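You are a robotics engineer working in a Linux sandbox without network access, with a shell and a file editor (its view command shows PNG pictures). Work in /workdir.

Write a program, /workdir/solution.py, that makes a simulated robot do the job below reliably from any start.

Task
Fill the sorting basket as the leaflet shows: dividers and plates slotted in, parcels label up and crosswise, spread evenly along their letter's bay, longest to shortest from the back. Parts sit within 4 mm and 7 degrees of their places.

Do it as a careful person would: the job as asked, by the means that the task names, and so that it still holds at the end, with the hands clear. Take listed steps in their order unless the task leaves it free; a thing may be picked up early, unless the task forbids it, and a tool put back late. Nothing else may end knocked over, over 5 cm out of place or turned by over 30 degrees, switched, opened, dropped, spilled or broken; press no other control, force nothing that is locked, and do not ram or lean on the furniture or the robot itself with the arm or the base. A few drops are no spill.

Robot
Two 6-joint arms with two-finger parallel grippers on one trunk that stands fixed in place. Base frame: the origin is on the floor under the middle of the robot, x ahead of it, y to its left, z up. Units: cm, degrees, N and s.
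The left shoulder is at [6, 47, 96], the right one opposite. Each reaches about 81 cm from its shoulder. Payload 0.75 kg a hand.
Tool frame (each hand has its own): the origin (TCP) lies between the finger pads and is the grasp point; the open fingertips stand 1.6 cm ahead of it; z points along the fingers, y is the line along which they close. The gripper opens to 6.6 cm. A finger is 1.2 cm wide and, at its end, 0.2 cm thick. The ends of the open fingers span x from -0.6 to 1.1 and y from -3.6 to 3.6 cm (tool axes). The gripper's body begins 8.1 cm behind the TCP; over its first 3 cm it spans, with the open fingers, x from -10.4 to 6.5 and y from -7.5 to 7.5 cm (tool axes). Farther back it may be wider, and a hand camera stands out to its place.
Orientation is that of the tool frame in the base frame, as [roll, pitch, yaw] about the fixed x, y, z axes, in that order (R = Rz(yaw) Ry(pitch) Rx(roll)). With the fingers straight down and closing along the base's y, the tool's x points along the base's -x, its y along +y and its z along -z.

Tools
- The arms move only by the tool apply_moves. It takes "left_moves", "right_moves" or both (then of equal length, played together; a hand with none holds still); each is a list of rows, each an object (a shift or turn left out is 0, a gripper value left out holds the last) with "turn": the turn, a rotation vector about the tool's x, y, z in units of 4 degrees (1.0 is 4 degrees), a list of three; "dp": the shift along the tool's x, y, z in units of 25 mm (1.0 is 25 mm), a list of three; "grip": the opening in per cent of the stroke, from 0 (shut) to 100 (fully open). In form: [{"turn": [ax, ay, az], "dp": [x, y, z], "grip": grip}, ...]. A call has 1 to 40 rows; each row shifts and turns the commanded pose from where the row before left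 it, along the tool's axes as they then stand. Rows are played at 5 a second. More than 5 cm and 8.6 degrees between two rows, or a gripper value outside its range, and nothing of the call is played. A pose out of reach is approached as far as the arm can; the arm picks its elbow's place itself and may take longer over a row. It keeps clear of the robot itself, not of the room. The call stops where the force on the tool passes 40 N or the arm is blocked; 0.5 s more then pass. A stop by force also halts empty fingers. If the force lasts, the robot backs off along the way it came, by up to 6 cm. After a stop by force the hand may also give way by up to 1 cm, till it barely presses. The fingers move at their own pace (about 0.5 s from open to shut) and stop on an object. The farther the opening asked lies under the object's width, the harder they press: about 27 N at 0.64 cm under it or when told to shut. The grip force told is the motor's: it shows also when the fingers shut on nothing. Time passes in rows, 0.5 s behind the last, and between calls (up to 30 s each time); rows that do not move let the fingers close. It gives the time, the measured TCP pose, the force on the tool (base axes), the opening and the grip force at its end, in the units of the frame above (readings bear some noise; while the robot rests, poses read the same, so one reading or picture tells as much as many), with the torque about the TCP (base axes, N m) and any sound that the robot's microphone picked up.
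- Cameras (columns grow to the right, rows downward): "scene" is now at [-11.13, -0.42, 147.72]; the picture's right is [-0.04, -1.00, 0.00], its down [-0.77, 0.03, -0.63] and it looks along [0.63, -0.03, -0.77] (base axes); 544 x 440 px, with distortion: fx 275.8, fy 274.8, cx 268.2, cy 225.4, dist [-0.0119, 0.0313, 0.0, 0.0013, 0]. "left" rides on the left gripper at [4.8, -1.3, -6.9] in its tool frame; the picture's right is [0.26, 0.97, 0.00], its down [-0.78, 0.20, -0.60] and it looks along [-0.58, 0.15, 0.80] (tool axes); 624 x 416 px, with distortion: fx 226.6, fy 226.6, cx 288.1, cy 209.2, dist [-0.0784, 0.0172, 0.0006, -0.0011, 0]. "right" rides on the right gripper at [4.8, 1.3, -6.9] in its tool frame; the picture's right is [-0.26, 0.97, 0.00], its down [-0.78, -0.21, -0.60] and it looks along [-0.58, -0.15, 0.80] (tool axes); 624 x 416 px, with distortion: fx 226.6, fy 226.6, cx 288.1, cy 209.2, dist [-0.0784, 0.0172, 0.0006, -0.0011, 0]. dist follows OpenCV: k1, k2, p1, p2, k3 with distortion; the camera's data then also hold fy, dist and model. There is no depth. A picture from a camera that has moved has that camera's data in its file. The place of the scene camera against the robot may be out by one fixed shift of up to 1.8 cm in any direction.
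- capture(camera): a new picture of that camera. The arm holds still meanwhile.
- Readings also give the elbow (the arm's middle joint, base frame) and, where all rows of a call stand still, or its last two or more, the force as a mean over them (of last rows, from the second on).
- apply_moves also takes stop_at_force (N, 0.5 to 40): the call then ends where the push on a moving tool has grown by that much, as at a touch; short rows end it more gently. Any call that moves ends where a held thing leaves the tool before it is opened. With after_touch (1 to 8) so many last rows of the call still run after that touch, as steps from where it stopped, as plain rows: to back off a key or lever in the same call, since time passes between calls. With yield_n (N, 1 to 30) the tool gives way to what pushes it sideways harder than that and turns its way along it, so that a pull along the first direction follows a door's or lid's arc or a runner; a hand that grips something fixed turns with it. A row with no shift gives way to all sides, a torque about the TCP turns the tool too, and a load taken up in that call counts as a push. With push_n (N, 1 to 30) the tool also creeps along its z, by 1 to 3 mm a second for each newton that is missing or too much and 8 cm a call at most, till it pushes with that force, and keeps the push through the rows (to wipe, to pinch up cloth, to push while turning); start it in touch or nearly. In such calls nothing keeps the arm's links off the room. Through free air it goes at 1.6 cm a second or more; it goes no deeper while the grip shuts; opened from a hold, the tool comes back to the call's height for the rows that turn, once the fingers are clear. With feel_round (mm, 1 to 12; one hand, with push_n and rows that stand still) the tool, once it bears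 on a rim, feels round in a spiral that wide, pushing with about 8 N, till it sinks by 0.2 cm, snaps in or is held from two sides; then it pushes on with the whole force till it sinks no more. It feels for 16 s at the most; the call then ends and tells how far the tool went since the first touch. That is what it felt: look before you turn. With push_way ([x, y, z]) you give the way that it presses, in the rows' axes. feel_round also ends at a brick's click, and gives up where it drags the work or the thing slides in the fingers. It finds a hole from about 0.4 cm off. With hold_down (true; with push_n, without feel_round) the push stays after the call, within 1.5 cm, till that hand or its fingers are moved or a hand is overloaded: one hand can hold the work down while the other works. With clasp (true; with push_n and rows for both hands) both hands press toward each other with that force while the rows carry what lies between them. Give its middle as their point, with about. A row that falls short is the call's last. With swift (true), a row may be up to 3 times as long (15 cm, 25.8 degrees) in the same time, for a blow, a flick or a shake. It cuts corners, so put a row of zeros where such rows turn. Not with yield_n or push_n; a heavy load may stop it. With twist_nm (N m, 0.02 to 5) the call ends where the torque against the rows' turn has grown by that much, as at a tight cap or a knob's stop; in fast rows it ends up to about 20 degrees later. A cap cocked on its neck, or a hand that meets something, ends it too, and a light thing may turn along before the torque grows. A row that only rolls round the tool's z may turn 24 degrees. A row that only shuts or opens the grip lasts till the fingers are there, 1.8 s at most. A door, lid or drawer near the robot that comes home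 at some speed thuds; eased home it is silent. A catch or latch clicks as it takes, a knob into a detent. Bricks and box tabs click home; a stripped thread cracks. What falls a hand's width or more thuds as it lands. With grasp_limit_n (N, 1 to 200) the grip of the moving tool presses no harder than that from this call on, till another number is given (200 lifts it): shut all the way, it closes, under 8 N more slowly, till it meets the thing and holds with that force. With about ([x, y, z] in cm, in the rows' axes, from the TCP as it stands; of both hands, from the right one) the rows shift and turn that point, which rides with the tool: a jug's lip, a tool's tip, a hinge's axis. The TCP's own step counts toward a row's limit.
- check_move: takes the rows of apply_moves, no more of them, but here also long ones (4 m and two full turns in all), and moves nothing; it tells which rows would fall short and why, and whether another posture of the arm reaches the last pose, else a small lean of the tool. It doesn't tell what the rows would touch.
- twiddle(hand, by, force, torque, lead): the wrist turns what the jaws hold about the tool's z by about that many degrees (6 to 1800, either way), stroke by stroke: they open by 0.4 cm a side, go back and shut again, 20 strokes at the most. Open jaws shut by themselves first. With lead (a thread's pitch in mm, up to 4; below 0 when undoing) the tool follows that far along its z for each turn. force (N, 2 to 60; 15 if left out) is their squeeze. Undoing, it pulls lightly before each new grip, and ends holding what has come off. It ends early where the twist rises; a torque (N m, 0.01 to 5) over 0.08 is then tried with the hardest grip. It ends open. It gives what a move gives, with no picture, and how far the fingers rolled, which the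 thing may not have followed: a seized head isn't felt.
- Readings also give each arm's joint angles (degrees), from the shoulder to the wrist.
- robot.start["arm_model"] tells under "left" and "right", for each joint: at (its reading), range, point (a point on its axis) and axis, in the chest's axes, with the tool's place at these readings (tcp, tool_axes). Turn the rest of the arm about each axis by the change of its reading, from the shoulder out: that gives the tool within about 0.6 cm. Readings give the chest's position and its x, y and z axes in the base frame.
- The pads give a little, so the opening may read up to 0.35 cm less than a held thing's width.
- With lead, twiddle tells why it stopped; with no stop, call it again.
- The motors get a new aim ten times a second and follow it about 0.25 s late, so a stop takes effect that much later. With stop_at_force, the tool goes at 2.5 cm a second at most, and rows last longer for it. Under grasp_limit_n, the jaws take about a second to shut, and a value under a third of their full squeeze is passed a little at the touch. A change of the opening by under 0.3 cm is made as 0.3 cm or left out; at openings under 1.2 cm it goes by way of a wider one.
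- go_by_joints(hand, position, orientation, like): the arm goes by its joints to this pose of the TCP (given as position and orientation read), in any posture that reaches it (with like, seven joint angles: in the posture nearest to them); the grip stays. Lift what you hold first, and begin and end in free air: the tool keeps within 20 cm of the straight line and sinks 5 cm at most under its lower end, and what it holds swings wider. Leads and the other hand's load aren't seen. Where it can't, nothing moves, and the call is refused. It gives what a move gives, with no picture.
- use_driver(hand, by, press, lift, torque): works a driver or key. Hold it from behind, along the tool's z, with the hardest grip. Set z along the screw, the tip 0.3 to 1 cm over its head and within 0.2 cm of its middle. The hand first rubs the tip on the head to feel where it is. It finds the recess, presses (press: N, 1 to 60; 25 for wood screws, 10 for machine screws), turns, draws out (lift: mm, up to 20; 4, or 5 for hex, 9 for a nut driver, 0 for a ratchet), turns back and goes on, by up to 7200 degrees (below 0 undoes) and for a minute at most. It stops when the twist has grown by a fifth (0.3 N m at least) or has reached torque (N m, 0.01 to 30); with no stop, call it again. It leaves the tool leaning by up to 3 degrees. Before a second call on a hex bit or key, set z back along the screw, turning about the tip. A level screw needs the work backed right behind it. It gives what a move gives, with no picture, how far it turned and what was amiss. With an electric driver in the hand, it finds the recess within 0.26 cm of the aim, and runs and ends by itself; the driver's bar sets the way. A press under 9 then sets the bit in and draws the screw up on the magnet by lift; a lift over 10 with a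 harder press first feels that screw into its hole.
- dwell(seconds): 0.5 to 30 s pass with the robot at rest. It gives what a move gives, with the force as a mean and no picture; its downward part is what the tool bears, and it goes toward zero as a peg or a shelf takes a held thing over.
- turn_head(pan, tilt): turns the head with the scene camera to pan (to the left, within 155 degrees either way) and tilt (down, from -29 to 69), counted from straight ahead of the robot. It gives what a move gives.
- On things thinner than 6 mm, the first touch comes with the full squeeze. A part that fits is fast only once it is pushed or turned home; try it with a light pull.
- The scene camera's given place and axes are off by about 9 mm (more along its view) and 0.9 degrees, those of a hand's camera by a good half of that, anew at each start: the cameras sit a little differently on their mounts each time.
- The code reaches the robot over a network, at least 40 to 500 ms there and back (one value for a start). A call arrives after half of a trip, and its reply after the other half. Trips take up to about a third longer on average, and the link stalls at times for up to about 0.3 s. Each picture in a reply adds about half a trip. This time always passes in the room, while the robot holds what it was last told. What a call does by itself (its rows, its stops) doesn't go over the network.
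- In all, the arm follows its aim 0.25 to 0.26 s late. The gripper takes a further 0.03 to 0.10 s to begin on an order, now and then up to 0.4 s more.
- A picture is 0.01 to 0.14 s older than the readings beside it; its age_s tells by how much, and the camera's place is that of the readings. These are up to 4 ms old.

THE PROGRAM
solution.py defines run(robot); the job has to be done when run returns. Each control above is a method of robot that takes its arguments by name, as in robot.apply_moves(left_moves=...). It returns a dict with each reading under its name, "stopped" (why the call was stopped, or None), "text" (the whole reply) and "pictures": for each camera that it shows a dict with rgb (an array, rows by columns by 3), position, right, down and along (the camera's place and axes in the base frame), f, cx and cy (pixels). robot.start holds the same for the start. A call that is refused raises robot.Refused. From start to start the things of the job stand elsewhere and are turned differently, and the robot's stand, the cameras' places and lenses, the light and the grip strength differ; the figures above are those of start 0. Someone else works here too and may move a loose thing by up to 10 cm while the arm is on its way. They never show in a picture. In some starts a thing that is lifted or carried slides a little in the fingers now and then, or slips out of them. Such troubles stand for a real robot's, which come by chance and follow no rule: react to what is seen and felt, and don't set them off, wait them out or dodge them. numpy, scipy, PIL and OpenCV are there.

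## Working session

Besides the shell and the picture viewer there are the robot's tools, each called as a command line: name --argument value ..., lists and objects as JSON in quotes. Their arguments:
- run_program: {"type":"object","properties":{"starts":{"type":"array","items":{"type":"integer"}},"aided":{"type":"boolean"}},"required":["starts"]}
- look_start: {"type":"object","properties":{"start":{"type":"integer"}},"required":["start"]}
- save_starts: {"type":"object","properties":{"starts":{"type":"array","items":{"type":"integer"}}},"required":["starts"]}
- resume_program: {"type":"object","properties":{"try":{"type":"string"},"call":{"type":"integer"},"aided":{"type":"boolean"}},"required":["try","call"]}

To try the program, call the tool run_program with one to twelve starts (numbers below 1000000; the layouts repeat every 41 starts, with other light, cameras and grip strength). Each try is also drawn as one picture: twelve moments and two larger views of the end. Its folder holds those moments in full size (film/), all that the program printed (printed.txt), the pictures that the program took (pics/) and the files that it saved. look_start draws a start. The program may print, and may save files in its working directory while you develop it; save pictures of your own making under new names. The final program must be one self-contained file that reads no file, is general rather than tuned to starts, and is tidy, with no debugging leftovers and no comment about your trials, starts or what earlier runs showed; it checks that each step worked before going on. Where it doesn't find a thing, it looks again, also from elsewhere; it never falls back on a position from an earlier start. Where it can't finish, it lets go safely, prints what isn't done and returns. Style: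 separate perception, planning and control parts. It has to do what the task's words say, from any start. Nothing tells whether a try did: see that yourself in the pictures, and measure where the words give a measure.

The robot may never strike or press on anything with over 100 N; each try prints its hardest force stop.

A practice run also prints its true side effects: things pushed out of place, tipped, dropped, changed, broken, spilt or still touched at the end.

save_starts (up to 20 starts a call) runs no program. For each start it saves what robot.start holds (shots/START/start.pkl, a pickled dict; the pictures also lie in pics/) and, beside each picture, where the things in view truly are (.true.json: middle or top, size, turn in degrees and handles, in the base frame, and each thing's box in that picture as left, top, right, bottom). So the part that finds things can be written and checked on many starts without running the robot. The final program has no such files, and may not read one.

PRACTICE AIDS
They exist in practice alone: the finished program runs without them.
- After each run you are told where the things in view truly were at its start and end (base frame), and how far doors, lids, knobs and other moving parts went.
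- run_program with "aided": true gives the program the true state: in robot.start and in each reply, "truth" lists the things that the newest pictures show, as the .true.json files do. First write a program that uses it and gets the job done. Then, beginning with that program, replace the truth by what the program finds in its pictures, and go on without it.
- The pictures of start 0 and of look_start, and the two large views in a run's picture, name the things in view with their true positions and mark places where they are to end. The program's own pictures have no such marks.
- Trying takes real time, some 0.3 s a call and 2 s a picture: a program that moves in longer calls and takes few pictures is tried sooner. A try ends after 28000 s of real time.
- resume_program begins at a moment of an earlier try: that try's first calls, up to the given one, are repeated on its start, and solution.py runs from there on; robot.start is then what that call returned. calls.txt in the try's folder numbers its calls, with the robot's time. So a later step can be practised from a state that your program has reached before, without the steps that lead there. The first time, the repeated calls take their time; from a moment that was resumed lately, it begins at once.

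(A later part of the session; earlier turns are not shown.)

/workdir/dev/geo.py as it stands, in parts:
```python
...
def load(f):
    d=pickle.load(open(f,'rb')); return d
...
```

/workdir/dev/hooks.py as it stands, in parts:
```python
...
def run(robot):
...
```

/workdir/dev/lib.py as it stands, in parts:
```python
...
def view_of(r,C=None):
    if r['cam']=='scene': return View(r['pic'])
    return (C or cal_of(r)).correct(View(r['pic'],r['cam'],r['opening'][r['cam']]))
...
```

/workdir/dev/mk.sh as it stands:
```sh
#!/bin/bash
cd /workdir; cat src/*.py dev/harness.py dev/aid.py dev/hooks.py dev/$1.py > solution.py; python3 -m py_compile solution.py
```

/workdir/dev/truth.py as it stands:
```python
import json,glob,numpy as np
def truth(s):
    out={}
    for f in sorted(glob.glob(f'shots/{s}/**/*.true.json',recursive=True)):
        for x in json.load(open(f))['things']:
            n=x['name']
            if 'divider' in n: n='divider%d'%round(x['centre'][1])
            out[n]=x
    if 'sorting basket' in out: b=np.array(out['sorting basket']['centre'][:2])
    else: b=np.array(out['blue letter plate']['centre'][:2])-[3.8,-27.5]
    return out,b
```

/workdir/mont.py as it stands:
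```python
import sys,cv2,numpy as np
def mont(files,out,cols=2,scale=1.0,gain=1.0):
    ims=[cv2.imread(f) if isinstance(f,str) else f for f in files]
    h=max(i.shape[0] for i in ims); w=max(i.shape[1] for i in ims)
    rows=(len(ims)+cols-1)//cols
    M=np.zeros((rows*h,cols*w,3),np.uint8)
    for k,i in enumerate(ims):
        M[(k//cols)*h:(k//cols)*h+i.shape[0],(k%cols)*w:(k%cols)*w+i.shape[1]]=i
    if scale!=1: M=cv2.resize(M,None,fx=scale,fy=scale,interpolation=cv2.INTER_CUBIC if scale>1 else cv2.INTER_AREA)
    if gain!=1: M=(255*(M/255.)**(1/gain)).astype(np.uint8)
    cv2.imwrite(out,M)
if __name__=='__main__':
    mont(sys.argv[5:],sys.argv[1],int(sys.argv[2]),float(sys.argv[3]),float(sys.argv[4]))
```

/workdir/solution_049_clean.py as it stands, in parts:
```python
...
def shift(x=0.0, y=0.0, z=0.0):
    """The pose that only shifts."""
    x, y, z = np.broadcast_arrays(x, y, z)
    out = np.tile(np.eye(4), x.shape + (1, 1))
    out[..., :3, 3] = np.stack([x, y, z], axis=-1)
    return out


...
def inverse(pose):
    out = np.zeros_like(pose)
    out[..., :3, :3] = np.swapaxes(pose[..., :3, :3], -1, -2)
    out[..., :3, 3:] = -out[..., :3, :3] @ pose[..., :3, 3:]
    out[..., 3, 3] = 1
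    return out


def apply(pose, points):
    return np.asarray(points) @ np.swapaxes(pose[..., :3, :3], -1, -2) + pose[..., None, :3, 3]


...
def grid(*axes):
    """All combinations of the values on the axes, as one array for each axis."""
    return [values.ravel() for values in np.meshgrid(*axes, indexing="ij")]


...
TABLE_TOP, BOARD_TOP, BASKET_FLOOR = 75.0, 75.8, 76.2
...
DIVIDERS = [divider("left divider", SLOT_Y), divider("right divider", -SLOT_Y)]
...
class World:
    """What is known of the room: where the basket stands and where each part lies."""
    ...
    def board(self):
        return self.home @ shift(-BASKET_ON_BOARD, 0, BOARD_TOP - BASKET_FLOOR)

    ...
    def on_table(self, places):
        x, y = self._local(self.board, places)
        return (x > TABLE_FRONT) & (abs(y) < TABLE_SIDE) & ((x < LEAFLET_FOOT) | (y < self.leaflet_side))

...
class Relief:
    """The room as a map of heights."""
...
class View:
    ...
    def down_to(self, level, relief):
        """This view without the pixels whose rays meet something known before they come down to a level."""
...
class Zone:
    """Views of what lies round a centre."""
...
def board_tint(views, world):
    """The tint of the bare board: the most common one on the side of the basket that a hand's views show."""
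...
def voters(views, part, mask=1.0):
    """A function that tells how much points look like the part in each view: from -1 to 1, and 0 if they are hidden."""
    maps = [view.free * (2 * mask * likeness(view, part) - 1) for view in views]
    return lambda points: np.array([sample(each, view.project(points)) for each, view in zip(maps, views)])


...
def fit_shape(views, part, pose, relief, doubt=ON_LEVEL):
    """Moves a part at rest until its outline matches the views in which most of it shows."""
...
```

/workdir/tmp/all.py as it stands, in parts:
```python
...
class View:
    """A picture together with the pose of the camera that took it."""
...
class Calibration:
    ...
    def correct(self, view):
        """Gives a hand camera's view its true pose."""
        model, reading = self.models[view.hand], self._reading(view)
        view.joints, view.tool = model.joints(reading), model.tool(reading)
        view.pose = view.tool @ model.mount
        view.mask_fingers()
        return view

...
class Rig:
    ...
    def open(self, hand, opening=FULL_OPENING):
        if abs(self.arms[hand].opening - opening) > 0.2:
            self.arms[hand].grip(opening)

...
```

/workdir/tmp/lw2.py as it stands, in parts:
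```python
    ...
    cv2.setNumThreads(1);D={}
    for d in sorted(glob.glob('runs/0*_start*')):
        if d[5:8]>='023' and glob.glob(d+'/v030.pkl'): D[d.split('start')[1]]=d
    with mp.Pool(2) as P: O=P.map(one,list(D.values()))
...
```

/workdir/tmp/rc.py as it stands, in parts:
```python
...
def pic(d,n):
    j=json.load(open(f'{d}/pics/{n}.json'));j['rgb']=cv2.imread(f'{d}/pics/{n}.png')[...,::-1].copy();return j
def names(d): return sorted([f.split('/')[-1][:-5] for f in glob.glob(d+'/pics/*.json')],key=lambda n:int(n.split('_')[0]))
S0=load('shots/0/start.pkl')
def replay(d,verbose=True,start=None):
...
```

run_program --starts '[0]' --aided true

```text
start 0: the program ran to its end; ended at 115 s after 33 calls; force stops 1, the hardest at 46 N; side effects: none; picture: runs/055_start0/film.png
truly, at the start (base frame, cm): basket divider middle [55.0, -35.0, 79.7], turned -90.0 degrees; basket divider middle [55.0, -40.2, 79.7], turned -90.0 degrees; blue letter plate middle [60.0, -26.5, 78.5], turned -90.0 degrees; green letter plate middle [69.0, -26.5, 78.5], turned -90.0 degrees; yellow letter plate middle [64.5, -26.5, 78.5], turned -90.0 degrees; thick parcel middle [62.4, 43.0, 77.8], turned 108.0 degrees; flat parcel middle [50.5, -27.0, 76.7], turned -98.0 degrees; roll parcel middle [41.5, 27.5, 77.0], turned -78.0 degrees; tiny parcel middle [66.4, 29.2, 76.7], turned -94.0 degrees; long parcel middle [41.5, 38.5, 77.3], turned -95.0 degrees; short parcel middle [59.2, 27.8, 77.1], turned -86.0 degrees; slim parcel middle [52.4, 36.7, 76.8], turned -155.0 degrees; wide parcel middle [41.5, -27.0, 77.1], turned -83.0 degrees; square parcel middle [50.3, 28.5, 77.4], turned -94.0 degrees; stubby parcel middle [70.7, 39.5, 77.2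], turned 0.0 degrees; sorting basket middle [56.2, 1.0, 82.2], turned -90.0 degrees
truly, at the end (base frame, cm): basket divider middle [55.0, -35.0, 79.7], turned -90.0 degrees; basket divider middle [55.0, -40.2, 79.7], turned -90.0 degrees; blue letter plate middle [60.0, -26.5, 78.5], turned -90.0 degrees; green letter plate middle [69.0, -26.5, 78.5], turned -90.0 degrees; yellow letter plate middle [64.5, -26.5, 78.5], turned -90.0 degrees; thick parcel middle [62.4, 43.0, 77.8], turned 108.0 degrees; flat parcel middle [50.5, -27.0, 76.7], turned -98.0 degrees; roll parcel middle [41.5, 27.5, 77.0], turned -78.0 degrees; tiny parcel middle [66.4, 29.2, 76.7], turned -94.0 degrees; long parcel middle [41.5, 38.5, 77.3], turned -95.0 degrees; short parcel middle [59.2, 27.8, 77.1], turned -86.0 degrees; slim parcel middle [52.4, 36.7, 76.8], turned -155.0 degrees; wide parcel middle [41.5, -27.0, 77.1], turned -83.0 degrees; square parcel middle [50.3, 28.5, 77.4], turned -94.0 degrees; stubby parcel middle [70.7, 39.5, 77.2], turned 0.0 degrees; left drawer of the table middle [54.8, 31.0, 65.5], slid to 0.0 (shut 0.0, open 31.0)
truly, parts that move: left drawer of the table slides from 0 (shut) to 310 (open) mm: 0 at the start, 0 to 0 on the way, 0 at the end
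before
[[ 0.2   0.4  -0.3   0.1   0.02 -0.04]
 [ 0.24  0.33 -0.2  -0.03 -0.01 -0.19]
 [ 0.25  0.43  0.1  -0.12 -0.01 -0.19]
 [ 0.6   0.3  -0.3   0.1   0.16 -0.05]]
before again
[[ 0.3   0.2   0.2   0.1   0.07 -0.07]
 [ 0.02  0.28  0.1  -0.24  0.11 -0.13]
 [ 0.34  0.38 -0.1  -0.03  0.16 -0.2 ]
 [ 0.3   0.5  -0.4   0.01 -0.07 -0.08]]
a move was stopped: stopped in row 32 (left hand): the force on the tool passed its limit at 46 N (the readings are from after the stop); the commanded pose is now the measured one [ 44.11  48.04  77.28   4.08 179.95   0.31] [-0.7  0.3  5.7]
after dwell [44.11, 48.04, 77.29] [-2.4, 0.3, 3.3]
after stop
[[-0.2   0.1   0.7   0.22  0.08 -0.07]
 [ 0.19 -0.23  0.5   0.24  0.11  0.01]
 [ 0.06  0.31  0.5   0.26  0.01 -0.19]
 [ 0.2   0.2  -0.1  -0.15 -0.04 -0.09]]
resync moved (np.float64(0.02449489742782524), np.float64(0.09999999999999372)) 59.1 None
after resync
[[-0.2  -0.1   0.2   0.17  0.08  0.06]
 [ 0.26 -0.31  0.    0.08  0.03 -0.03]
 [-0.17  0.1   0.1   0.1  -0.27 -0.35]
 [ 0.2   0.1  -0.3  -0.05  0.05 -0.14]]
a move was stopped: stopped in row 30 (left hand): the force on the tool changed by as much as was asked; the commanded pose now lies on the row's line, as far along as the tool got [ 44.06  48.11  77.27   0.94 179.9    0.31] [-1.9  1.   5.1]
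after dwell [44.05, 48.11, 77.27] [-1.2, 1.5, 3.0]
after stop
[[-0.01  0.8   0.8   0.07 -0.13 -0.24]
 [-0.14  0.01  0.8   0.21  0.31 -0.15]
 [-0.07  0.27  0.7   0.57  0.01 -0.03]
 [ 0.1   0.4   0.3  -0.1   0.06 -0.18]]
resync moved (np.float64(0.009999999999983146), np.float64(0.14142134726244765)) 101.2 None
after resync
[[-0.2   0.3   0.1  -0.28  0.02 -0.09]
 [ 0.32 -0.38 -0.1   0.23  0.2   0.07]
 [-0.04  0.14 -0.1   0.14  0.05  0.22]
 [ 0.1   0.1  -0.2  -0.08  0.05 -0.11]]
```

```bash
cd /workdir && cat > tmp/lw3.py <<'E'
from rc import *
import os
os.makedirs('tmp/sv',exist_ok=True);cv2.setNumThreads(1)
def dev(d):
    A=[load(f) for f in sorted(glob.glob(d+'/v*.pkl'))[:45]]
    R=[r for r in A if r['tag']=='survey'];return [view_of(r) for r in R if r['cam']=='right'][:5],R[0]['home']
def clean(d):
    C,B,ok=replay(d,False);N=names(d)[3:];N=N[:[n.split('_')[1] for n in N].index('scene')]
    N=[n for n in N[-11:] if 'right' in n][-5:]
    return [C.correct(View(pic(d,n),'right',6.59)) for n in N],B
D={}
for d in sorted(glob.glob('runs/0*_start*')):
    if d[5:8]>='023' and glob.glob(d+'/v030.pkl'): D[d.split('start')[1]]=(dev,d)
    elif '046'<=d[5:8]<='053' and len(glob.glob(d+'/pics/*.json'))>60: D[d.split('start')[1]]=(clean,d)
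print(len(D),flush=True)
for s,(f,d) in sorted(D.items(),key=lambda x:x[1][0] is clean):
    try:
        V,B=f(d);pickle.dump(([v.__dict__ for v in V],B),open(f'tmp/sv/{s}.pkl','wb'));print(s,d,len(V),flush=True)
    except Exception as e: print(s,d,repr(e),flush=True)
E
df -h /workdir | tail -1; (PYTHONPATH=dev:tmp:$PYTHONPATH OMP_NUM_THREADS=1 nohup python3 tmp/lw3.py > tmp/lw3.log 2>&1 &) ; cat > dev/e31.py <<'E'
def experiment(J,S):
    LIMIT[0]=900;J.run()
E
sed -n 80,120p dev/hooks.py; sleep 3; dev/mk.sh e31
```

```text
/dev/vda        252G   24G   58G  30% /
    try: experiment(J,S)
    except Exception: LOG(traceback.format_exc()[-2500:])
    LOG('end',stamp(),'drags',sum(J.drags.values()));tag('end');J.eyes.overview()
```

run_program --starts '[161]' --aided true

```text
start 161: the program ran to its end; ended at 775 s after 350 calls; force stops 6, the hardest at 45 N; side effects: rb divider1 is still touched; picture: runs/056_start161/film.png
truly, at the start (base frame, cm): basket divider middle [55.0, -30.0, 79.7], turned -90.0 degrees; basket divider middle [55.0, -35.2, 79.7], turned -90.0 degrees; blue letter plate middle [60.0, -21.5, 78.5], turned -90.0 degrees; green letter plate middle [69.0, -21.5, 78.5], turned -90.0 degrees; yellow letter plate middle [64.5, -21.5, 78.5], turned -90.0 degrees; thick parcel middle [59.0, 43.5, 77.8], turned -84.0 degrees; flat parcel middle [50.5, -22.0, 76.7], turned -98.0 degrees; roll parcel middle [41.5, 32.5, 77.0], turned -78.0 degrees; tiny parcel middle [68.0, 32.0, 76.7], turned -100.0 degrees; long parcel middle [41.5, 43.5, 77.3], turned -95.0 degrees; short parcel middle [59.2, 32.8, 77.1], turned -86.0 degrees; slim parcel middle [50.9, 41.8, 76.8], turned -128.0 degrees; wide parcel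 middle [41.5, -22.0, 77.1], turned -83.0 degrees; square parcel middle [50.3, 33.5, 77.4], turned -94.0 degrees; stubby parcel middle [70.4, 42.2, 77.2], turned 20.0 degrees; sorting basket middle [56.2, 6.0, 82.2], turned -90.0 degrees
truly, at the end (base frame, cm): basket divider middle [53.3, 35.6, 79.3], turned -96.0 degrees; basket divider middle [41.4, 4.3, 93.1], turned 79.0 degrees; blue letter plate middle [60.0, -21.5, 78.5], turned -90.0 degrees; green letter plate middle [69.0, -21.5, 78.5], turned -90.0 degrees; yellow letter plate middle [64.5, -21.5, 78.5], turned -90.0 degrees; thick parcel middle [59.0, 43.6, 77.8], turned -85.0 degrees; flat parcel middle [50.5, -22.0, 76.7], turned -98.0 degrees; roll parcel middle [41.5, 32.5, 77.0], turned -78.0 degrees; tiny parcel middle [68.0, 32.0, 76.7], turned -100.0 degrees; long parcel middle [41.5, 43.8, 77.3], turned -93.0 degrees; short parcel middle [59.2, 32.8, 77.1], turned -86.0 degrees; slim parcel middle [50.9, 42.5, 76.8], turned -135.0 degrees; wide parcel middle [41.5, -22.0, 77.1], turned -83.0 degrees; square parcel middle [50.3, 33.4, 77.4], turned -94.0 degrees; sorting basket middle [43.5, 11.0, 82.2], turned -99.0 degrees; parcel kit board middle [55.0, 6.0, 76.9], turned -90.0 degrees
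truly, parts that move: right drawer of the table slides from 0 (shut) to 310 (open) mm: 0 at the start, 0 to 0 on the way, 0 at the end; left drawer of the table slides from 0 (shut) to 310 (open) mm: 0 at the start, 0 to 0 on the way, 0 at the end
trouble: a move was stopped: stopped in row 9 (left hand): the force on the tool passed its limit at 45 N (the readings are from after the stop); the commanded pose is now the measured one
trouble: a move was stopped: stopped in row 9 (left hand): the force on the tool passed its limit at 43 N (the readings are from after the stop); the commanded pose is now the measured one
trouble: a move was stopped: stopped in row 9 (left hand): the force on the tool passed its limit at 43 N (the readings are from after the stop); the commanded pose is now the measured one
trouble: a move was stopped: stopped in row 9 (left hand): the force on the tool passed its limit at 45 N (the readings are from after the stop); the commanded pose is now the measured one
trouble: a move was stopped: stopped in row 9 (left hand): the force on the tool passed its limit at 44 N (the readings are from after the stop); the commanded pose is now the measured one
trouble: no place to set the left divider down
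trouble: no place to set the left divider down
trouble: no place to set the left divider down
trouble: a move was stopped: stopped in row 8 (left hand): the force on the tool passed its limit at 43 N (the readings are from after the stop); the commanded pose is now the measured one
```

```bash
cd /workdir; cat runs/056_start161/log.txt | cut -c1-210 | head -150; tail -3 tmp/lw3.log; wc -l tmp/lw3.log
```

```text
home [56.06  5.51] -0.2234187629548879 t=103 real 85 call 35 v14
survey t=146 real 161 call 60 v26 missing [] leaflet 8.0
    left divider truth-est [ 7.38 -0.15 -0.03] yaw 0 tilt 0 (est tilt 0)
slide to [-13.01  -1.95] t=146 real 161 call 60 v26
    basket [-0.    0.03  0.01] [-0.    0.03] 0.01
    basket [0.01 0.02 0.01] [0.   0.05] 0.02
    both [0.05 0.11 0.25] at [-9.27 -1.67  1.04] lead [[-0.4, -0.2, 0.4], [-1.0, -0.1, -0.5]] [1.37, 1.44]
    both [-0.   -0.    0.03] at [-12.    -2.07  -0.28] lead [[-0.3, -0.2, 0.4], [-0.8, -0.1, -0.5]] [1.37, 1.44]
    both [ 0.01 -0.01 -0.06] at [-12.62  -2.04  -0.  ] lead [[-0.4, -0.1, 0.5], [-0.8, -0.1, -0.5]] [1.37, 1.44]
  RELOCATE t=213 real 233 call 89 v34
left divider t=268 real 279 call 108 v42
 pick right axis y pad [-4.   0.   1.9] lean 50 tip 0 at [ 47.35 -30.33  79.73]
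  v42 confirm moved 0.01 0 truth-est [ 7.38 -0.14 -0.03] yaw -0 tilt 0 (est tilt 0)
 pass handover to left at [ 43.38   0.   101.  ]
  v43 grip unseen truth-est [ 0.06  6.2  -3.62] yaw -164 tilt 41 (est tilt 41)
  v44 offer unseen truth-est [ 0.06  6.2  -3.62] yaw -164 tilt 41 (est tilt 41)
 put left axis y pad [0.09 0.   1.94] lean 10 tip 0 at [43.4  9.  80.1]
  v45 grip unseen truth-est [ 7.31 -0.09 -0.15] yaw -0 tilt 0 (est tilt 0)
    basket [-0.36  7.79 -6.73] [-13.02   5.71] -6.69
 put left axis y pad [0.09 0.   1.94] lean 10 tip 0 at [43.71 16.75 80.1 ]
  v46 grip unseen truth-est [ 7.3  -0.9  -0.29] yaw -0 tilt 0 (est tilt 0)
  tilt 0
  v47 grip unseen truth-est [ 7.5  -1.04  1.52] yaw -0 tilt 13 (est tilt 1)
    sinks 1 True [-0.15  0.    0.1 ] F [-0.1  0.   3. ] w 0.3
    sinks 1 False [ 0.1  -0.86  2.96] F [-15.6   7.5  31.2] w 0.33
  v48 grip unseen truth-est [ 7.22 -0.75  3.92] yaw -1 tilt 30 (est tilt 3)
    sinks 1 True [0.08 0.02 0.04] F [ 0.5 -0.1  0.7] w 0.3
    sinks 1 False [ 0.09 -0.82  2.92] F [-14.9   7.8  34.5] w 0.33
  v49 grip unseen truth-est [ 7.15 -0.65  3.84] yaw -1 tilt 30 (est tilt 3)
    sinks 1 True [-0.1   0.1  -0.04] F [ 0.5 -1.1  0.5] w 0.3
  STOP 160 stopped in row 9 (left hand): the force on the tool passed its limit at 45 N (the readings are from after the stop); the commanded pose is now the measured one
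  EXC Trouble('a move was stopped: stopped in row 9 (left hand): the force on the tool passed its limit at 45 N (the readings are from after the stop); the commanded pose is now the measured one')
  TROUBLE t=363 real 408 call 160 v50 NoneType: None

  RELOCATE t=367 real 415 call 163 v50
 put left axis y pad [0.09 0.   1.94] lean 10 tip 0 at [43.96 16.66 80.1 ]
  v52 offer unseen truth-est [ 7.42 -1.    3.43] yaw 0 tilt 27 (est tilt 0)
  v53 grip unseen truth-est [ 7.42 -1.    3.43] yaw 0 tilt 27 (est tilt 0)
  tilt 0
  v54 grip unseen truth-est [ 7.21 -1.05  3.62] yaw -1 tilt 27 (est tilt 1)
    sinks 1 True [-0.07  0.11 -0.15] F [-0.4 -1.2  0.9] w 0.3
    sinks 1 False [ 0.14 -0.98  2.91] F [-13.6   6.7  35.6] w 0.33
  v55 grip unseen truth-est [ 7.08 -0.82  3.85] yaw -0 tilt 30 (est tilt 3)
    sinks 1 True [-0.08  0.18 -0.14] F [ 2.8 -2.3  0. ] w 0.3
    sinks 1 False [ 0.2  -0.89  2.94] F [-14.6   8.4  31.7] w 0.33
  v56 grip unseen truth-est [ 7.1  -0.8   3.85] yaw -0 tilt 30 (est tilt 3)
    sinks 1 True [-0.08  0.11 -0.13] F [ 0.9 -0.7  0.4] w 0.3
  STOP 196 stopped in row 9 (left hand): the force on the tool passed its limit at 43 N (the readings are from after the stop); the commanded pose is now the measured one
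  EXC Trouble('a move was stopped: stopped in row 9 (left hand): the force on the tool passed its limit at 43 N (the readings are from after the stop); the commanded pose is now the measured one')
  TROUBLE t=428 real 504 call 196 v57 NoneType: None

  RELOCATE t=432 real 509 call 198 v57
 put left axis y pad [0.09 0.   1.94] lean 10 tip 0 at [44.18 16.58 80.1 ]
  v59 offer unseen truth-est [ 7.41 -1.05  3.43] yaw -1 tilt 26 (est tilt 1)
  v60 grip unseen truth-est [ 7.41 -1.05  3.43] yaw -1 tilt 26 (est tilt 1)
  tilt 0
  v61 grip unseen truth-est [ 7.26 -1.01  3.49] yaw 0 tilt 27 (est tilt 0)
    sinks 1 True [-0.01  0.12 -0.04] F [-3.8  2.  -1. ] w 0.3
  STOP 214 stopped in row 9 (left hand): the force on the tool passed its limit at 43 N (the readings are from after the stop); the commanded pose is now the measured one
  EXC Trouble('a move was stopped: stopped in row 9 (left hand): the force on the tool passed its limit at 43 N (the readings are from after the stop); the commanded pose is now the measured one')
  TROUBLE t=472 real 559 call 214 v62 NoneType: None

  RELOCATE t=475 real 564 call 216 v62
 put left axis y pad [0.09 0.   1.94] lean 10 tip 0 at [44.24 16.56 80.1 ]
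  v64 offer unseen truth-est [ 7.31 -1.13  3.47] yaw 0 tilt 26 (est tilt 1)
  v65 grip unseen truth-est [ 7.41 -1.13  3.37] yaw 0 tilt 26 (est tilt 1)
  tilt 0
  v66 grip unseen truth-est [ 7.21 -1.12  3.71] yaw -0 tilt 27 (est tilt 1)
    sinks 1 True [-0.02  0.05 -0.19] F [ 0.6 -0.7  0.5] w 0.3
  STOP 235 stopped in row 9 (left hand): the force on the tool passed its limit at 45 N (the readings are from after the stop); the commanded pose is now the measured one
  EXC Trouble('a move was stopped: stopped in row 9 (left hand): the force on the tool passed its limit at 45 N (the readings are from after the stop); the commanded pose is now the measured one')
  TROUBLE t=518 real 616 call 235 v67 NoneType: None

  RELOCATE t=521 real 621 call 237 v67
 put left axis y pad [0.09 0.   1.94] lean 10 tip 0 at [44.31 16.54 80.1 ]
  v69 offer unseen truth-est [ 7.31 -1.    3.46] yaw 0 tilt 26 (est tilt 1)
  v70 grip unseen truth-est [ 7.41 -1.1   3.46] yaw 0 tilt 26 (est tilt 1)
  tilt 0
  v71 grip unseen truth-est [ 7.2 -1.1  3.6] yaw -0 tilt 27 (est tilt 1)
    sinks 1 True [-0.05  0.1  -0.18] F [-0.9  0.7  0.2] w 0.3
  STOP 258 stopped in row 9 (left hand): the force on the tool passed its limit at 44 N (the readings are from after the stop); the commanded pose is now the measured one
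  EXC Trouble('a move was stopped: stopped in row 9 (left hand): the force on the tool passed its limit at 44 N (the readings are from after the stop); the commanded pose is now the measured one')
  TROUBLE t=565 real 672 call 258 v72 NoneType: None

  RELOCATE t=568 real 677 call 260 v72
  EXC Trouble('no place to set the left divider down')
  TROUBLE t=581 real 693 call 264 v74 NoneType: None

  RELOCATE t=584 real 696 call 266 v74
  EXC Trouble('no place to set the left divider down')
  TROUBLE t=596 real 711 call 270 v76 NoneType: None

  RELOCATE t=597 real 712 call 271 v76
  EXC Trouble('no place to set the left divider down')
  TROUBLE t=611 real 728 call 275 v78 NoneType: None

  RELOCATE t=612 real 729 call 276 v78
 LAY DOWN t=625 real 746 call 280 v80
right divider t=642 real 764 call 284 v80
 pick right axis y pad [4.  0.  1.9] lean 40 tip 0 at [ 54.7  -35.73  79.69]
  v80 confirm moved 0.07 0 truth-est [-0.03 -0.01  0.01] yaw 180 tilt 0 (est tilt 0)
 pass handover to left at [ 36.66   0.   101.  ]
  v81 grip unseen truth-est [ 0.13 -0.04  0.04] yaw 16 tilt 41 (est tilt 41)
  v82 offer unseen truth-est [ 0.13 -0.04  0.04] yaw 16 tilt 41 (est tilt 41)
 put left axis y pad [-0.34  0.    1.77] lean 22 tip 0 at [42.95  5.48 80.1 ]
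  v83 grip unseen truth-est [-0.01 -0.14 -0.11] yaw 0 tilt 1 (est tilt 2)
  tilt 0
  v84 grip unseen truth-est [ 0.03 -0.19 -0.01] yaw 0 tilt 0 (est tilt 1)
    sinks 1 True [ 0.46  0.79 -0.25] F [ 4.9 -1.3  9.8] w 0.3
  STOP 337 stopped in row 8 (left hand): the force on the tool passed its limit at 43 N (the readings are from after the stop); the commanded pose is now the measured one
  EXC Trouble('a move was stopped: stopped in row 8 (left hand): the force on the tool passed its limit at 43 N (the readings are from after the stop); the commanded pose is now the measured one')
  TROUBLE t=734 real 860 call 337 v85 NoneType: None

  RELOCATE t=739 real 866 call 340 v85
    basket [-0.19 -0.49 -1.47] [-12.65   5.01] -8.57
 put left axis y pad [-0.34  0.    1.77] lean 22 tip 0 at [42.56  5.02 80.1 ]
  v87 offer moved 0.05 1 truth-est [ 0.05 -0.25 -0.04] yaw -1 tilt 2 (est tilt 2)
  EXC    ~~~~~~~~~~~~~~~~^^^^^^^^^^^^^^^^^^^^^^^^^^^^^^^^^^^^^^^^^^^^^^^^^^^^^^^^^^^^^^^^^^^^^^^^^^
  File "solution.py", line 3166, in g
    r=f(self,*a,**k)
  File "solution.py", line 2724, in put
    pose, tool = look(hand)
                 ~~~~^^^^^^
  File "solution.py", line 2714, in look
    view = self.eyes.check_grip(hand, looker)
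  File "solution.py", line 3166, in g
    r=f(self,*a,**k)
  File "solution.py", line 2591, in check_grip
    view = self.picture(looker or hand)
  File "solution.py", line 2371, in picture
    view = View(self.rig.robot.capture(camera=hand)["pictures"][hand], hand, self.rig.arms[hand].opening)
                ~~~~~~~~~~~~~~~~~~~~~~^^^^^^^^^^^^^
  File "solution.py", line 3083, in g
    if time.time()-T0>LIMIT[0]: LIMIT[0]=1e9;raise TimeoutError('dev limit')
                                             ^^^^^^^^^^^^^^^^^^^^^^^^^^^^^^^
TimeoutError: dev limit

Traceback (most recent call last):
  File "solution.py", line 3238, in run
    try: experiment(J,S)
         ~~~~~~~~~~^^^^^
  File "solution.py", line 3242, in experiment
    LIMIT[0]=900;J.run()
                 ~~~~~^^
  File "solution.py", line 3050, in run
    self.fill()
    ~~~~~~~~~^^
  File "solution.py", line 3033, in fill
    self.bring(part)
    ~~~~~~~~~~^^^^^^
154 runs/053_start154 5
161 runs/053_start161 5
168 runs/053_start168 5
108 tmp/lw3.log
```

```bash
cd /workdir && grep -A1 -E "^(1[3-9][0-9]|2[0-9][0-9]|3[0-4][0-9]) " runs/056_start161/trace.txt | grep -B1 "  left" | grep -v "^--" | paste - - | sed -E "s/\{.*\} \[[^]]*\]//; s/J \[.*//" | awk 'NR%3==0' | cut -c1-220
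```

```text
138 334.1 grip left divider "]	    left cmd [37.2 35.5 66.7  1.3 86.  30.5] read-cmd [ 0.3  0.3  0.4 -0.   0.2  0.3] lag [-0.03 -0.35  0.93] F [-2.9  1.9  2.8] 
142 337.5 grip left divider "]	    left cmd [37.4 36.8 68.7  1.5 82.7 30.2] read-cmd [ 0.  -0.1  0.6 -0.1  0.1 -0. ] lag [ 0.17 -0.19  1.18] F [-1.5 -0.6  3.1] 
145 343.7 grip left divider "]	    left cmd [38.2 33.1 66.4  1.  83.3 32.3] read-cmd [-0.1  1.8  1.8 -0.  -0.3  0. ] lag [-0.25  0.29 -0.95] F [ 0.1  0.6 -2.4] 
149 347.9 grip left divider "]	    left cmd [37.4 37.4 68.4  1.4 81.9 30.2] read-cmd [-0.1  0.2  0.7 -0.1  0.  -0.1] lag [ 0.16 -0.05  0.87] F [ 0.5 -0.1  0.7] 
153 354.4 grip left divider "]	    left cmd [37.2 36.1 65.1  1.3 86.2 30.3] read-cmd [ 0.1  0.3  1.5 -0.1 -0.2  0. ] lag [-0.2   0.02  0.48] F [-3.4  2.6 -2.1] 
156 356.9 grip left divider "]	    left cmd [37.3 34.9 66.1  1.5 85.7 30.4] read-cmd [-0.1  1.2  1.2 -0.3 -0.3 -0.1] lag [ 0.01  0.16 -0.2 ] F [ 3.9 -3.9 -0.5] 
159 360.1 grip left divider "]	    left cmd [37.3 37.6 68.7  1.4 82.  30. ] read-cmd [-0.1  0.1  0.6  0.   0.1 -0.2] lag [ 0.2  -0.13  1.01] F [ 0.5 -1.1  0.5] 
164 373.0 relocate ", 'stops so far: 1, the hardest at 45 N']	    left cmd [  3.2 -21.7 107.   -3.8  93.5   4.1] read-cmd [-0.2  2.3 -1.1 -0.2  0.3 -0.9] lag [0.82 0.05 0.17] F [ 2.3 -0.7  0.1] 
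173 399.9 grip left divider ", 'stops so far: 1, the hardest at 45 N']	    left cmd [37.3 35.5 66.2  1.1 86.2 30.5] read-cmd [-0.1  0.9  0.3  0.2  0.4 -0.4] lag [-0.01 -0.12  0.93] F [ 1.1 -0.6  0. ] 
177 402.8 grip left divider ", 'stops so far: 1, the hardest at 45 N']	    left cmd [37.2 34.7 65.7  1.8 85.8 30.4] read-cmd [-0.   1.9  0.4 -0.1  0.3 -0.6] lag [-0.01 -0.01  0.01] F [ 0.7 -1.  -1.2] 
180 406.0 grip left divider ", 'stops so far: 1, the hardest at 45 N']	    left cmd [37.4 37.1 68.7  1.3 81.8 30.4] read-cmd [-0.2  1.2 -0.3  0.1  0.9 -0.7] lag [ 0.24 -0.12  0.99] F [-0.4 -1.2  0.9] 
184 412.3 grip left divider ", 'stops so far: 1, the hardest at 45 N']	    left cmd [37.3 35.9 64.8  1.5 86.2 30.3] read-cmd [-0.   1.1  0.4  0.   0.2 -0.6] lag [ 0.02 -0.13  0.71] F [-3.   1.7 -1.4] 
187 415.5 grip left divider ", 'stops so far: 1, the hardest at 45 N']	    left cmd [37.4 36.9 67.9  1.3 82.9 30.2] read-cmd [-0.1  1.4 -0.3  0.   1.  -0.7] lag [ 0.16 -0.14  0.85] F [-0.6 -0.1  0.3] 
190 420.9 grip left divider ", 'stops so far: 1, the hardest at 45 N']	    left cmd [38.1 33.1 65.4  0.9 83.4 32.1] read-cmd [-0.1  3.1  0.5  0.4  0.3 -1. ] lag [-0.17 -0.01 -1.06] F [ 0.9 -0.6 -2.9] 
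194 425.1 grip left divider ", 'stops so far: 1, the hardest at 45 N']	    left cmd [37.3 37.1 67.6  1.3 83.1 30.4] read-cmd [-0.2  0.8  0.2  0.1  0.3 -0.8] lag [ 0.27 -0.16  1.05] F [-0.5 -0.2  1. ] 
198 431.6 grip left divider ", 'stops so far: 2, the hardest at 45 N']	    left cmd [38.4 30.9 59.4  1.  91.6 33.6] read-cmd [-0.3  3.7  0.3  0.1  0.5 -1.3] lag [ 0.09  0.08 -1.51] F [ 0.5 -1.  -3.3] 
203 452.4 relocate ", 'stops so far: 2, the hardest at 45 N']	    left cmd [37.6 32.4 60.3  1.5 93.6 31.5] read-cmd [-0.1  2.   0.1 -0.1  1.  -0.8] lag [-0.15  0.18  0.43] F [-3.9  2.2 -1. ] 
211 466.5 grip left divider ", 'stops so far: 2, the hardest at 45 N']	    left cmd [37.2 35.4 64.7  1.3 85.8 30.6] read-cmd [-0.1  1.7  0.6  0.   0.7 -0.9] lag [-0.17  0.17  0.59] F [-2.7  2.6 -1.6] 
214 472.1 grip left divider ", 'stops so far: 3, the hardest at 45 N', 'stopped in row 9 (left hand): the force on the tool passed its limit at 43 N (the readings are from after the stop); the commanded pose is now the m
219 487.8 relocate ", 'stops so far: 3, the hardest at 45 N']	    left cmd [ 45.1  19.8  95.   -5.   48.4 166. ] read-cmd [-0.6  1.7  0.6  0.8  0.7 -1.7] lag [-0.21  0.56  0.3 ] F [-0.7  0.8  0. ] 
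227 508.9 grip left divider ", 'stops so far: 3, the hardest at 45 N']	    left cmd [37.7 32.1 65.8  1.2 85.5 30.3] read-cmd [-0.3  4.2 -0.3  0.   1.1 -1.1] lag [-0.04  0.38 -0.78] F [ 3.8 -2.  -1.2] 
231 512.2 grip left divider ", 'stops so far: 3, the hardest at 45 N']	    left cmd [37.2 35.  65.4  1.3 86.  30.8] read-cmd [ 0.1  2.1 -0.2  0.   0.7 -0.9] lag [ 0.01 -0.07  0.88] F [ 0.2 -0.5  0.3] 
234 515.5 grip left divider ", 'stops so far: 3, the hardest at 45 N']	    left cmd [37.2 36.5 67.8  1.3 81.9 30.5] read-cmd [-0.   2.2 -0.2 -0.   0.7 -1. ] lag [ 0.06 -0.01  0.75] F [ 0.6 -0.7  0.5] 
238 527.1 relocate ", 'stops so far: 4, the hardest at 45 N']	    left cmd [  2.9 -23.6 108.3  -3.9  92.8   4.2] read-cmd [ 1.4  4.2 -1.9 -1.2  0.6 -0. ] lag [ 0.93 -0.24 -0.19] F [ 2.7 -0.7  0.2] 
247 553.9 grip left divider ", 'stops so far: 4, the hardest at 45 N']	    left cmd [36.4 34.4 65.9  1.  86.3 30.1] read-cmd [-0.1  2.9 -0.9 -0.2  1.1 -0.9] lag [0.19 0.16 0.95] F [0.1 0.5 1.2] 
250 556.3 grip left divider ", 'stops so far: 4, the hardest at 45 N']	    left cmd [37.7 33.9 65.8  0.8 85.9 31. ] read-cmd [-0.1  3.1 -0.7 -0.   0.6 -1. ] lag [0.23 0.02 0.7 ] F [-1.6  1.6 -0.3] 
254 559.1 grip left divider ", 'stops so far: 4, the hardest at 45 N']	    left cmd [37.  33.9 64.7  1.2 86.7 31. ] read-cmd [ 0.1  3.9 -0.6  0.   0.9 -1. ] lag [-0.04  0.04  0.03] F [-1.6  0.8 -1.4] 
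257 562.3 grip left divider ", 'stops so far: 4, the hardest at 45 N']	    left cmd [37.  35.9 67.8  1.5 82.  30.1] read-cmd [ 0.   3.2 -0.8 -0.1  1.3 -0.7] lag [0.08 0.09 0.75] F [-0.9  0.7  0.2] 
261 574.1 relocate ", 'stops so far: 5, the hardest at 45 N']	    left cmd [  2.8 -24.2 108.5  -3.9  93.    4.1] read-cmd [ 1.7  4.9 -2.  -1.5  0.6  0.2] lag [ 0.98 -0.22 -0.25] F [ 2.6 -0.6  0.5] 
267 589.7 relocate ", 'stops so far: 5, the hardest at 45 N']	    left cmd [  2.5 -24.4 108.9  -3.9  93.    4.1] read-cmd [ 1.7  4.7 -1.7 -1.4  0.3  0.5] lag [ 0.81 -0.17 -0.29] F [2.4 0.1 0.4] 
274 610.6 relocate ", 'stops so far: 5, the hardest at 45 N']	    left cmd [ 45.4  18.6  94.6  -4.6  48.4 166.6] read-cmd [-0.3  3.2 -0.4  0.9  0.6 -1.8] lag [0.16 0.28 0.74] F [ 1.  -0.2  0.9] 
281 632.3 relocate ", 'stops so far: 5, the hardest at 45 N']	    left cmd [15.1  0.3 96.6 -3.9 79.2 16.9] read-cmd [ 1.   5.2 -1.2 -1.1  0.5  0.1] lag [ 0.29 -0.08 -0.53] F [ 2.2 -0.2 -1.5] 
285 647.1 relocate ", 'stops so far: 5, the hardest at 45 N']	    left cmd [  1.9 -25.  108.9  -3.5  93.1   3.9] read-cmd [ 1.9  4.6 -1.6 -1.6 -0.   0.3] lag [ 0.7  -0.12 -0.28] F [2.  0.1 0.6] 
311 700.7 offer right divider ", 'stops so far: 5, the hardest at 45 N']	    left cmd [  73.4    6.5   95.7  -62.1   42.7 -131.2] read-cmd [-1.2  3.   1.   3.3 -1.7 -2.6] lag [ 0.2   0.71 -1.02] F [-0.2 -1.4 -0.7] 
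314 704.5 offer right divider ", 'stops so far: 5, the hardest at 45 N']	    left cmd [  69.1   13.    91.8  -65.2   42.2 -128.9] read-cmd [-0.8  1.9  1.3  3.5 -2.2 -2.5] lag [-0.26  0.55  0.03] F [-1.   3.5 -0.4] 
317 707.0 offer right divider ", 'stops so far: 5, the hardest at 45 N']	    left cmd [  71.2   10.5   94.6  -66.7   39.2 -128.4] read-cmd [-1.6  3.3  0.4  3.2 -2.  -2.2] lag [ 0.67  0.58 -0.57] F [ 1.8 -4.1  0.2] 
325 721.5 grip right divider ", 'stops so far: 5, the hardest at 45 N']	    left cmd [  56.6   26.3   76.2  -22.1   57.6 -122.1] read-cmd [ 0.   4.5  0.3  1.8  0.2 -1.9] lag [-0.53  0.16 -0.8 ] F [ 1.7 -3.4 -1.2] 
329 724.8 grip right divider ", 'stops so far: 5, the hardest at 45 N']	    left cmd [  54.3   30.5   74.1  -23.4   59.3 -121.5] read-cmd [ 0.   2.8  1.   1.8 -0.4 -2. ] lag [-0.47  0.18  0.36] F [-2.3  3.5  0. ] 
332 727.3 grip right divider ", 'stops so far: 5, the hardest at 45 N']	    left cmd [  56.4   27.1   76.5  -22.6   57.3 -121.3] read-cmd [-0.3  4.1  0.4  1.6 -0.1 -2.2] lag [-0.16  0.42 -0.7 ] F [ 3.1 -4.4 -0.8] 
335 730.7 grip right divider ", 'stops so far: 5, the hardest at 45 N']	    left cmd [  54.4   31.8   75.6  -24.    56.1 -120.3] read-cmd [-0.1  2.5  0.4  1.9 -0.1 -2.4] lag [-0.27  0.14  0.71] F [-2.5  2.7  3.3] 
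339 737.5 grip right divider ", 'stops so far: 6, the hardest at 45 N']	    left cmd [  56.3   22.9   69.4  -22.3   66.6 -126.6] read-cmd [-0.2  5.1  0.3  1.3 -0.4 -1.2] lag [ 0.06  0.18 -1.63] F [ 0.2 -0.7  0.5] 
346 764.1 relocate ", 'stops so far: 6, the hardest at 45 N']	    left cmd [  57.8   26.2   70.2  -22.1   65.8 -125.8] read-cmd [-0.   3.   0.4  1.3 -0.2 -1. ] lag [-0.13  0.17  0.63] F [-1.4  2.1 -1. ] 
```

```bash
cd /workdir && cp solution_049_clean.py solution.py && grep -v " 5$" tmp/lw3.log; cat > tmp/lw4.py <<'E'
from lib import *
import multiprocessing as mp
def survey(f):
    D,B=load(f);V=[]
    for x in D: v=View.__new__(View);v.__dict__=x;V.append(v)
    w=World(B);t=board_tint(V,w)
    for v in V: v.board_tint=t
    return V,w,Zone(V,(w.board@shift(0,-34))[:3,3],26.)
T=np.arange(-30,30.01,.25)
def one(f):
    V,w,z=survey(f);R=Relief(w);V=[v.down_to(BASKET_FLOOR+.6,R) for v in V];p=DIVIDERS[0];out=[]
    for y0 in (-36,-41.2):
        pose=fit_shape(z.views,p,w.board@shift(0,y0,3.9),R).pose;pose=pose@shift(-(inverse(w.board)@pose)[0,3])
        y,x=grid((-.2,0,.2),T);P=apply(pose,np.column_stack([x,y,0*x+.45*7.8]))
        votes=voters(V,p)(P).reshape(5,3,-1).max(axis=1);bk=[]
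        for v in V:
            r=P-v.pose[:3,3];bk.append(w.on_table(P+r*(BOARD_TOP-P[:,2:])/r[:,2:].clip(max=-1.)).reshape(3,-1)[1])
        out.append((votes,np.array(bk)))
    return f,out
if __name__=='__main__':
    cv2.setNumThreads(1)
    with mp.Pool(2) as P: O=P.map(one,sorted(glob.glob('tmp/sv/*.pkl')))
    pickle.dump(O,open('tmp/lw4.pkl','wb'))
E
cat > tmp/lw5.py <<'E'
import pickle,numpy as np
np.set_printoptions(precision=2,suppress=True,linewidth=200)
O=pickle.load(open('tmp/lw4.pkl','rb'));T=np.arange(-30,30.01,.25);S=np.arange(-12,12.1,.25)
ins=(abs(T[None]-S[:,None])<.48*27.2)*(50/104.5)
def outs(L): return ((abs(T[None]-S[:,None])>.52*27.2)&(abs(T[None]-S[:,None])<.52*27.2+L))*(50/104.5)
def score(v,b,k):
    if k>=1: v=v*b
    s=ins@np.minimum(v,.4*v).sum(0)
    if k==2: s=s-.4*outs(2)@v.sum(0)
    if k==3: s=s-1*outs(2)@v.clip(max=0).sum(0)
    return s
for k in range(4):
    R=[]
    for f,out in O:
        for j,(v,b) in enumerate(out):
            s=score(v,b,k);near=abs(S)<=1.25
            pen=s-.3*abs(S)
            R.append((f[7:-4],j,S[np.argmax(pen)],pen[near].max()-pen[abs(S)>=2.5].max(),[S[np.argmax(s-.3*abs(S-o))] for o in (-6,-3,3,6)]))
    print('variant',k,'wrong from truth',[(r[0],r[1],r[2]) for r in R if abs(r[2])>1.3],'margins',np.percentile([r[3] for r in R],[0,1,5,50]))
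    E=np.array([r[4] for r in R]);print('  from offsets: wrong',(abs(E)>1.3).sum(0),'of',len(E),'pct',np.percentile(E,[0,1,50,99,100],axis=0).T.tolist())
E
time PYTHONPATH=dev:tmp:$PYTHONPATH OMP_NUM_THREADS=1 python3 tmp/lw4.py && python3 tmp/lw5.py
```

```text
107
variant 0 wrong from truth [('161', 0, np.float64(-8.75))] margins [-0.25  1.89  3.3   7.44]
  from offsets: wrong [6 1 1 1] of 214 pct [[-10.5, -9.2175, -0.5, 0.5, 0.75], [-8.75, -0.7175, -0.5, 0.5, 0.75], [-8.75, -0.5, 0.5, 0.75, 0.75], [-8.75, -0.5, 0.5, 0.75, 0.75]]
variant 1 wrong from truth [] margins [3.34 3.9  5.09 8.34]
  from offsets: wrong [0 0 0 0] of 214 pct [[-0.5, -0.5, -0.5, 0.5, 0.75], [-0.5, -0.5, -0.5, 0.5, 0.75], [-0.5, -0.5, 0.5, 0.75, 0.75], [-0.5, -0.5, 0.5, 0.75, 0.75]]
variant 2 wrong from truth [] margins [ 6.14  6.74  8.9  14.76]
  from offsets: wrong [0 0 0 0] of 214 pct [[-0.5, -0.5, 0.0, 0.5, 0.75], [-0.5, -0.5, 0.0, 0.5, 0.75], [-0.5, -0.5, 0.25, 0.5, 0.75], [-0.5, -0.5, 0.25, 0.5, 0.75]]
variant 3 wrong from truth [] margins [ 4.64  5.58  7.79 16.37]
  from offsets: wrong [0 0 0 0] of 214 pct [[-0.5, -0.5, 0.0, 0.5, 1.0], [-0.5, -0.5, 0.0, 0.5, 1.0], [-0.5, -0.5, 0.0, 0.5, 1.25], [-0.5, -0.5, 0.0, 0.5, 1.25]]
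real	0m45.419s
user	1m8.043s
sys	0m8.771s
```

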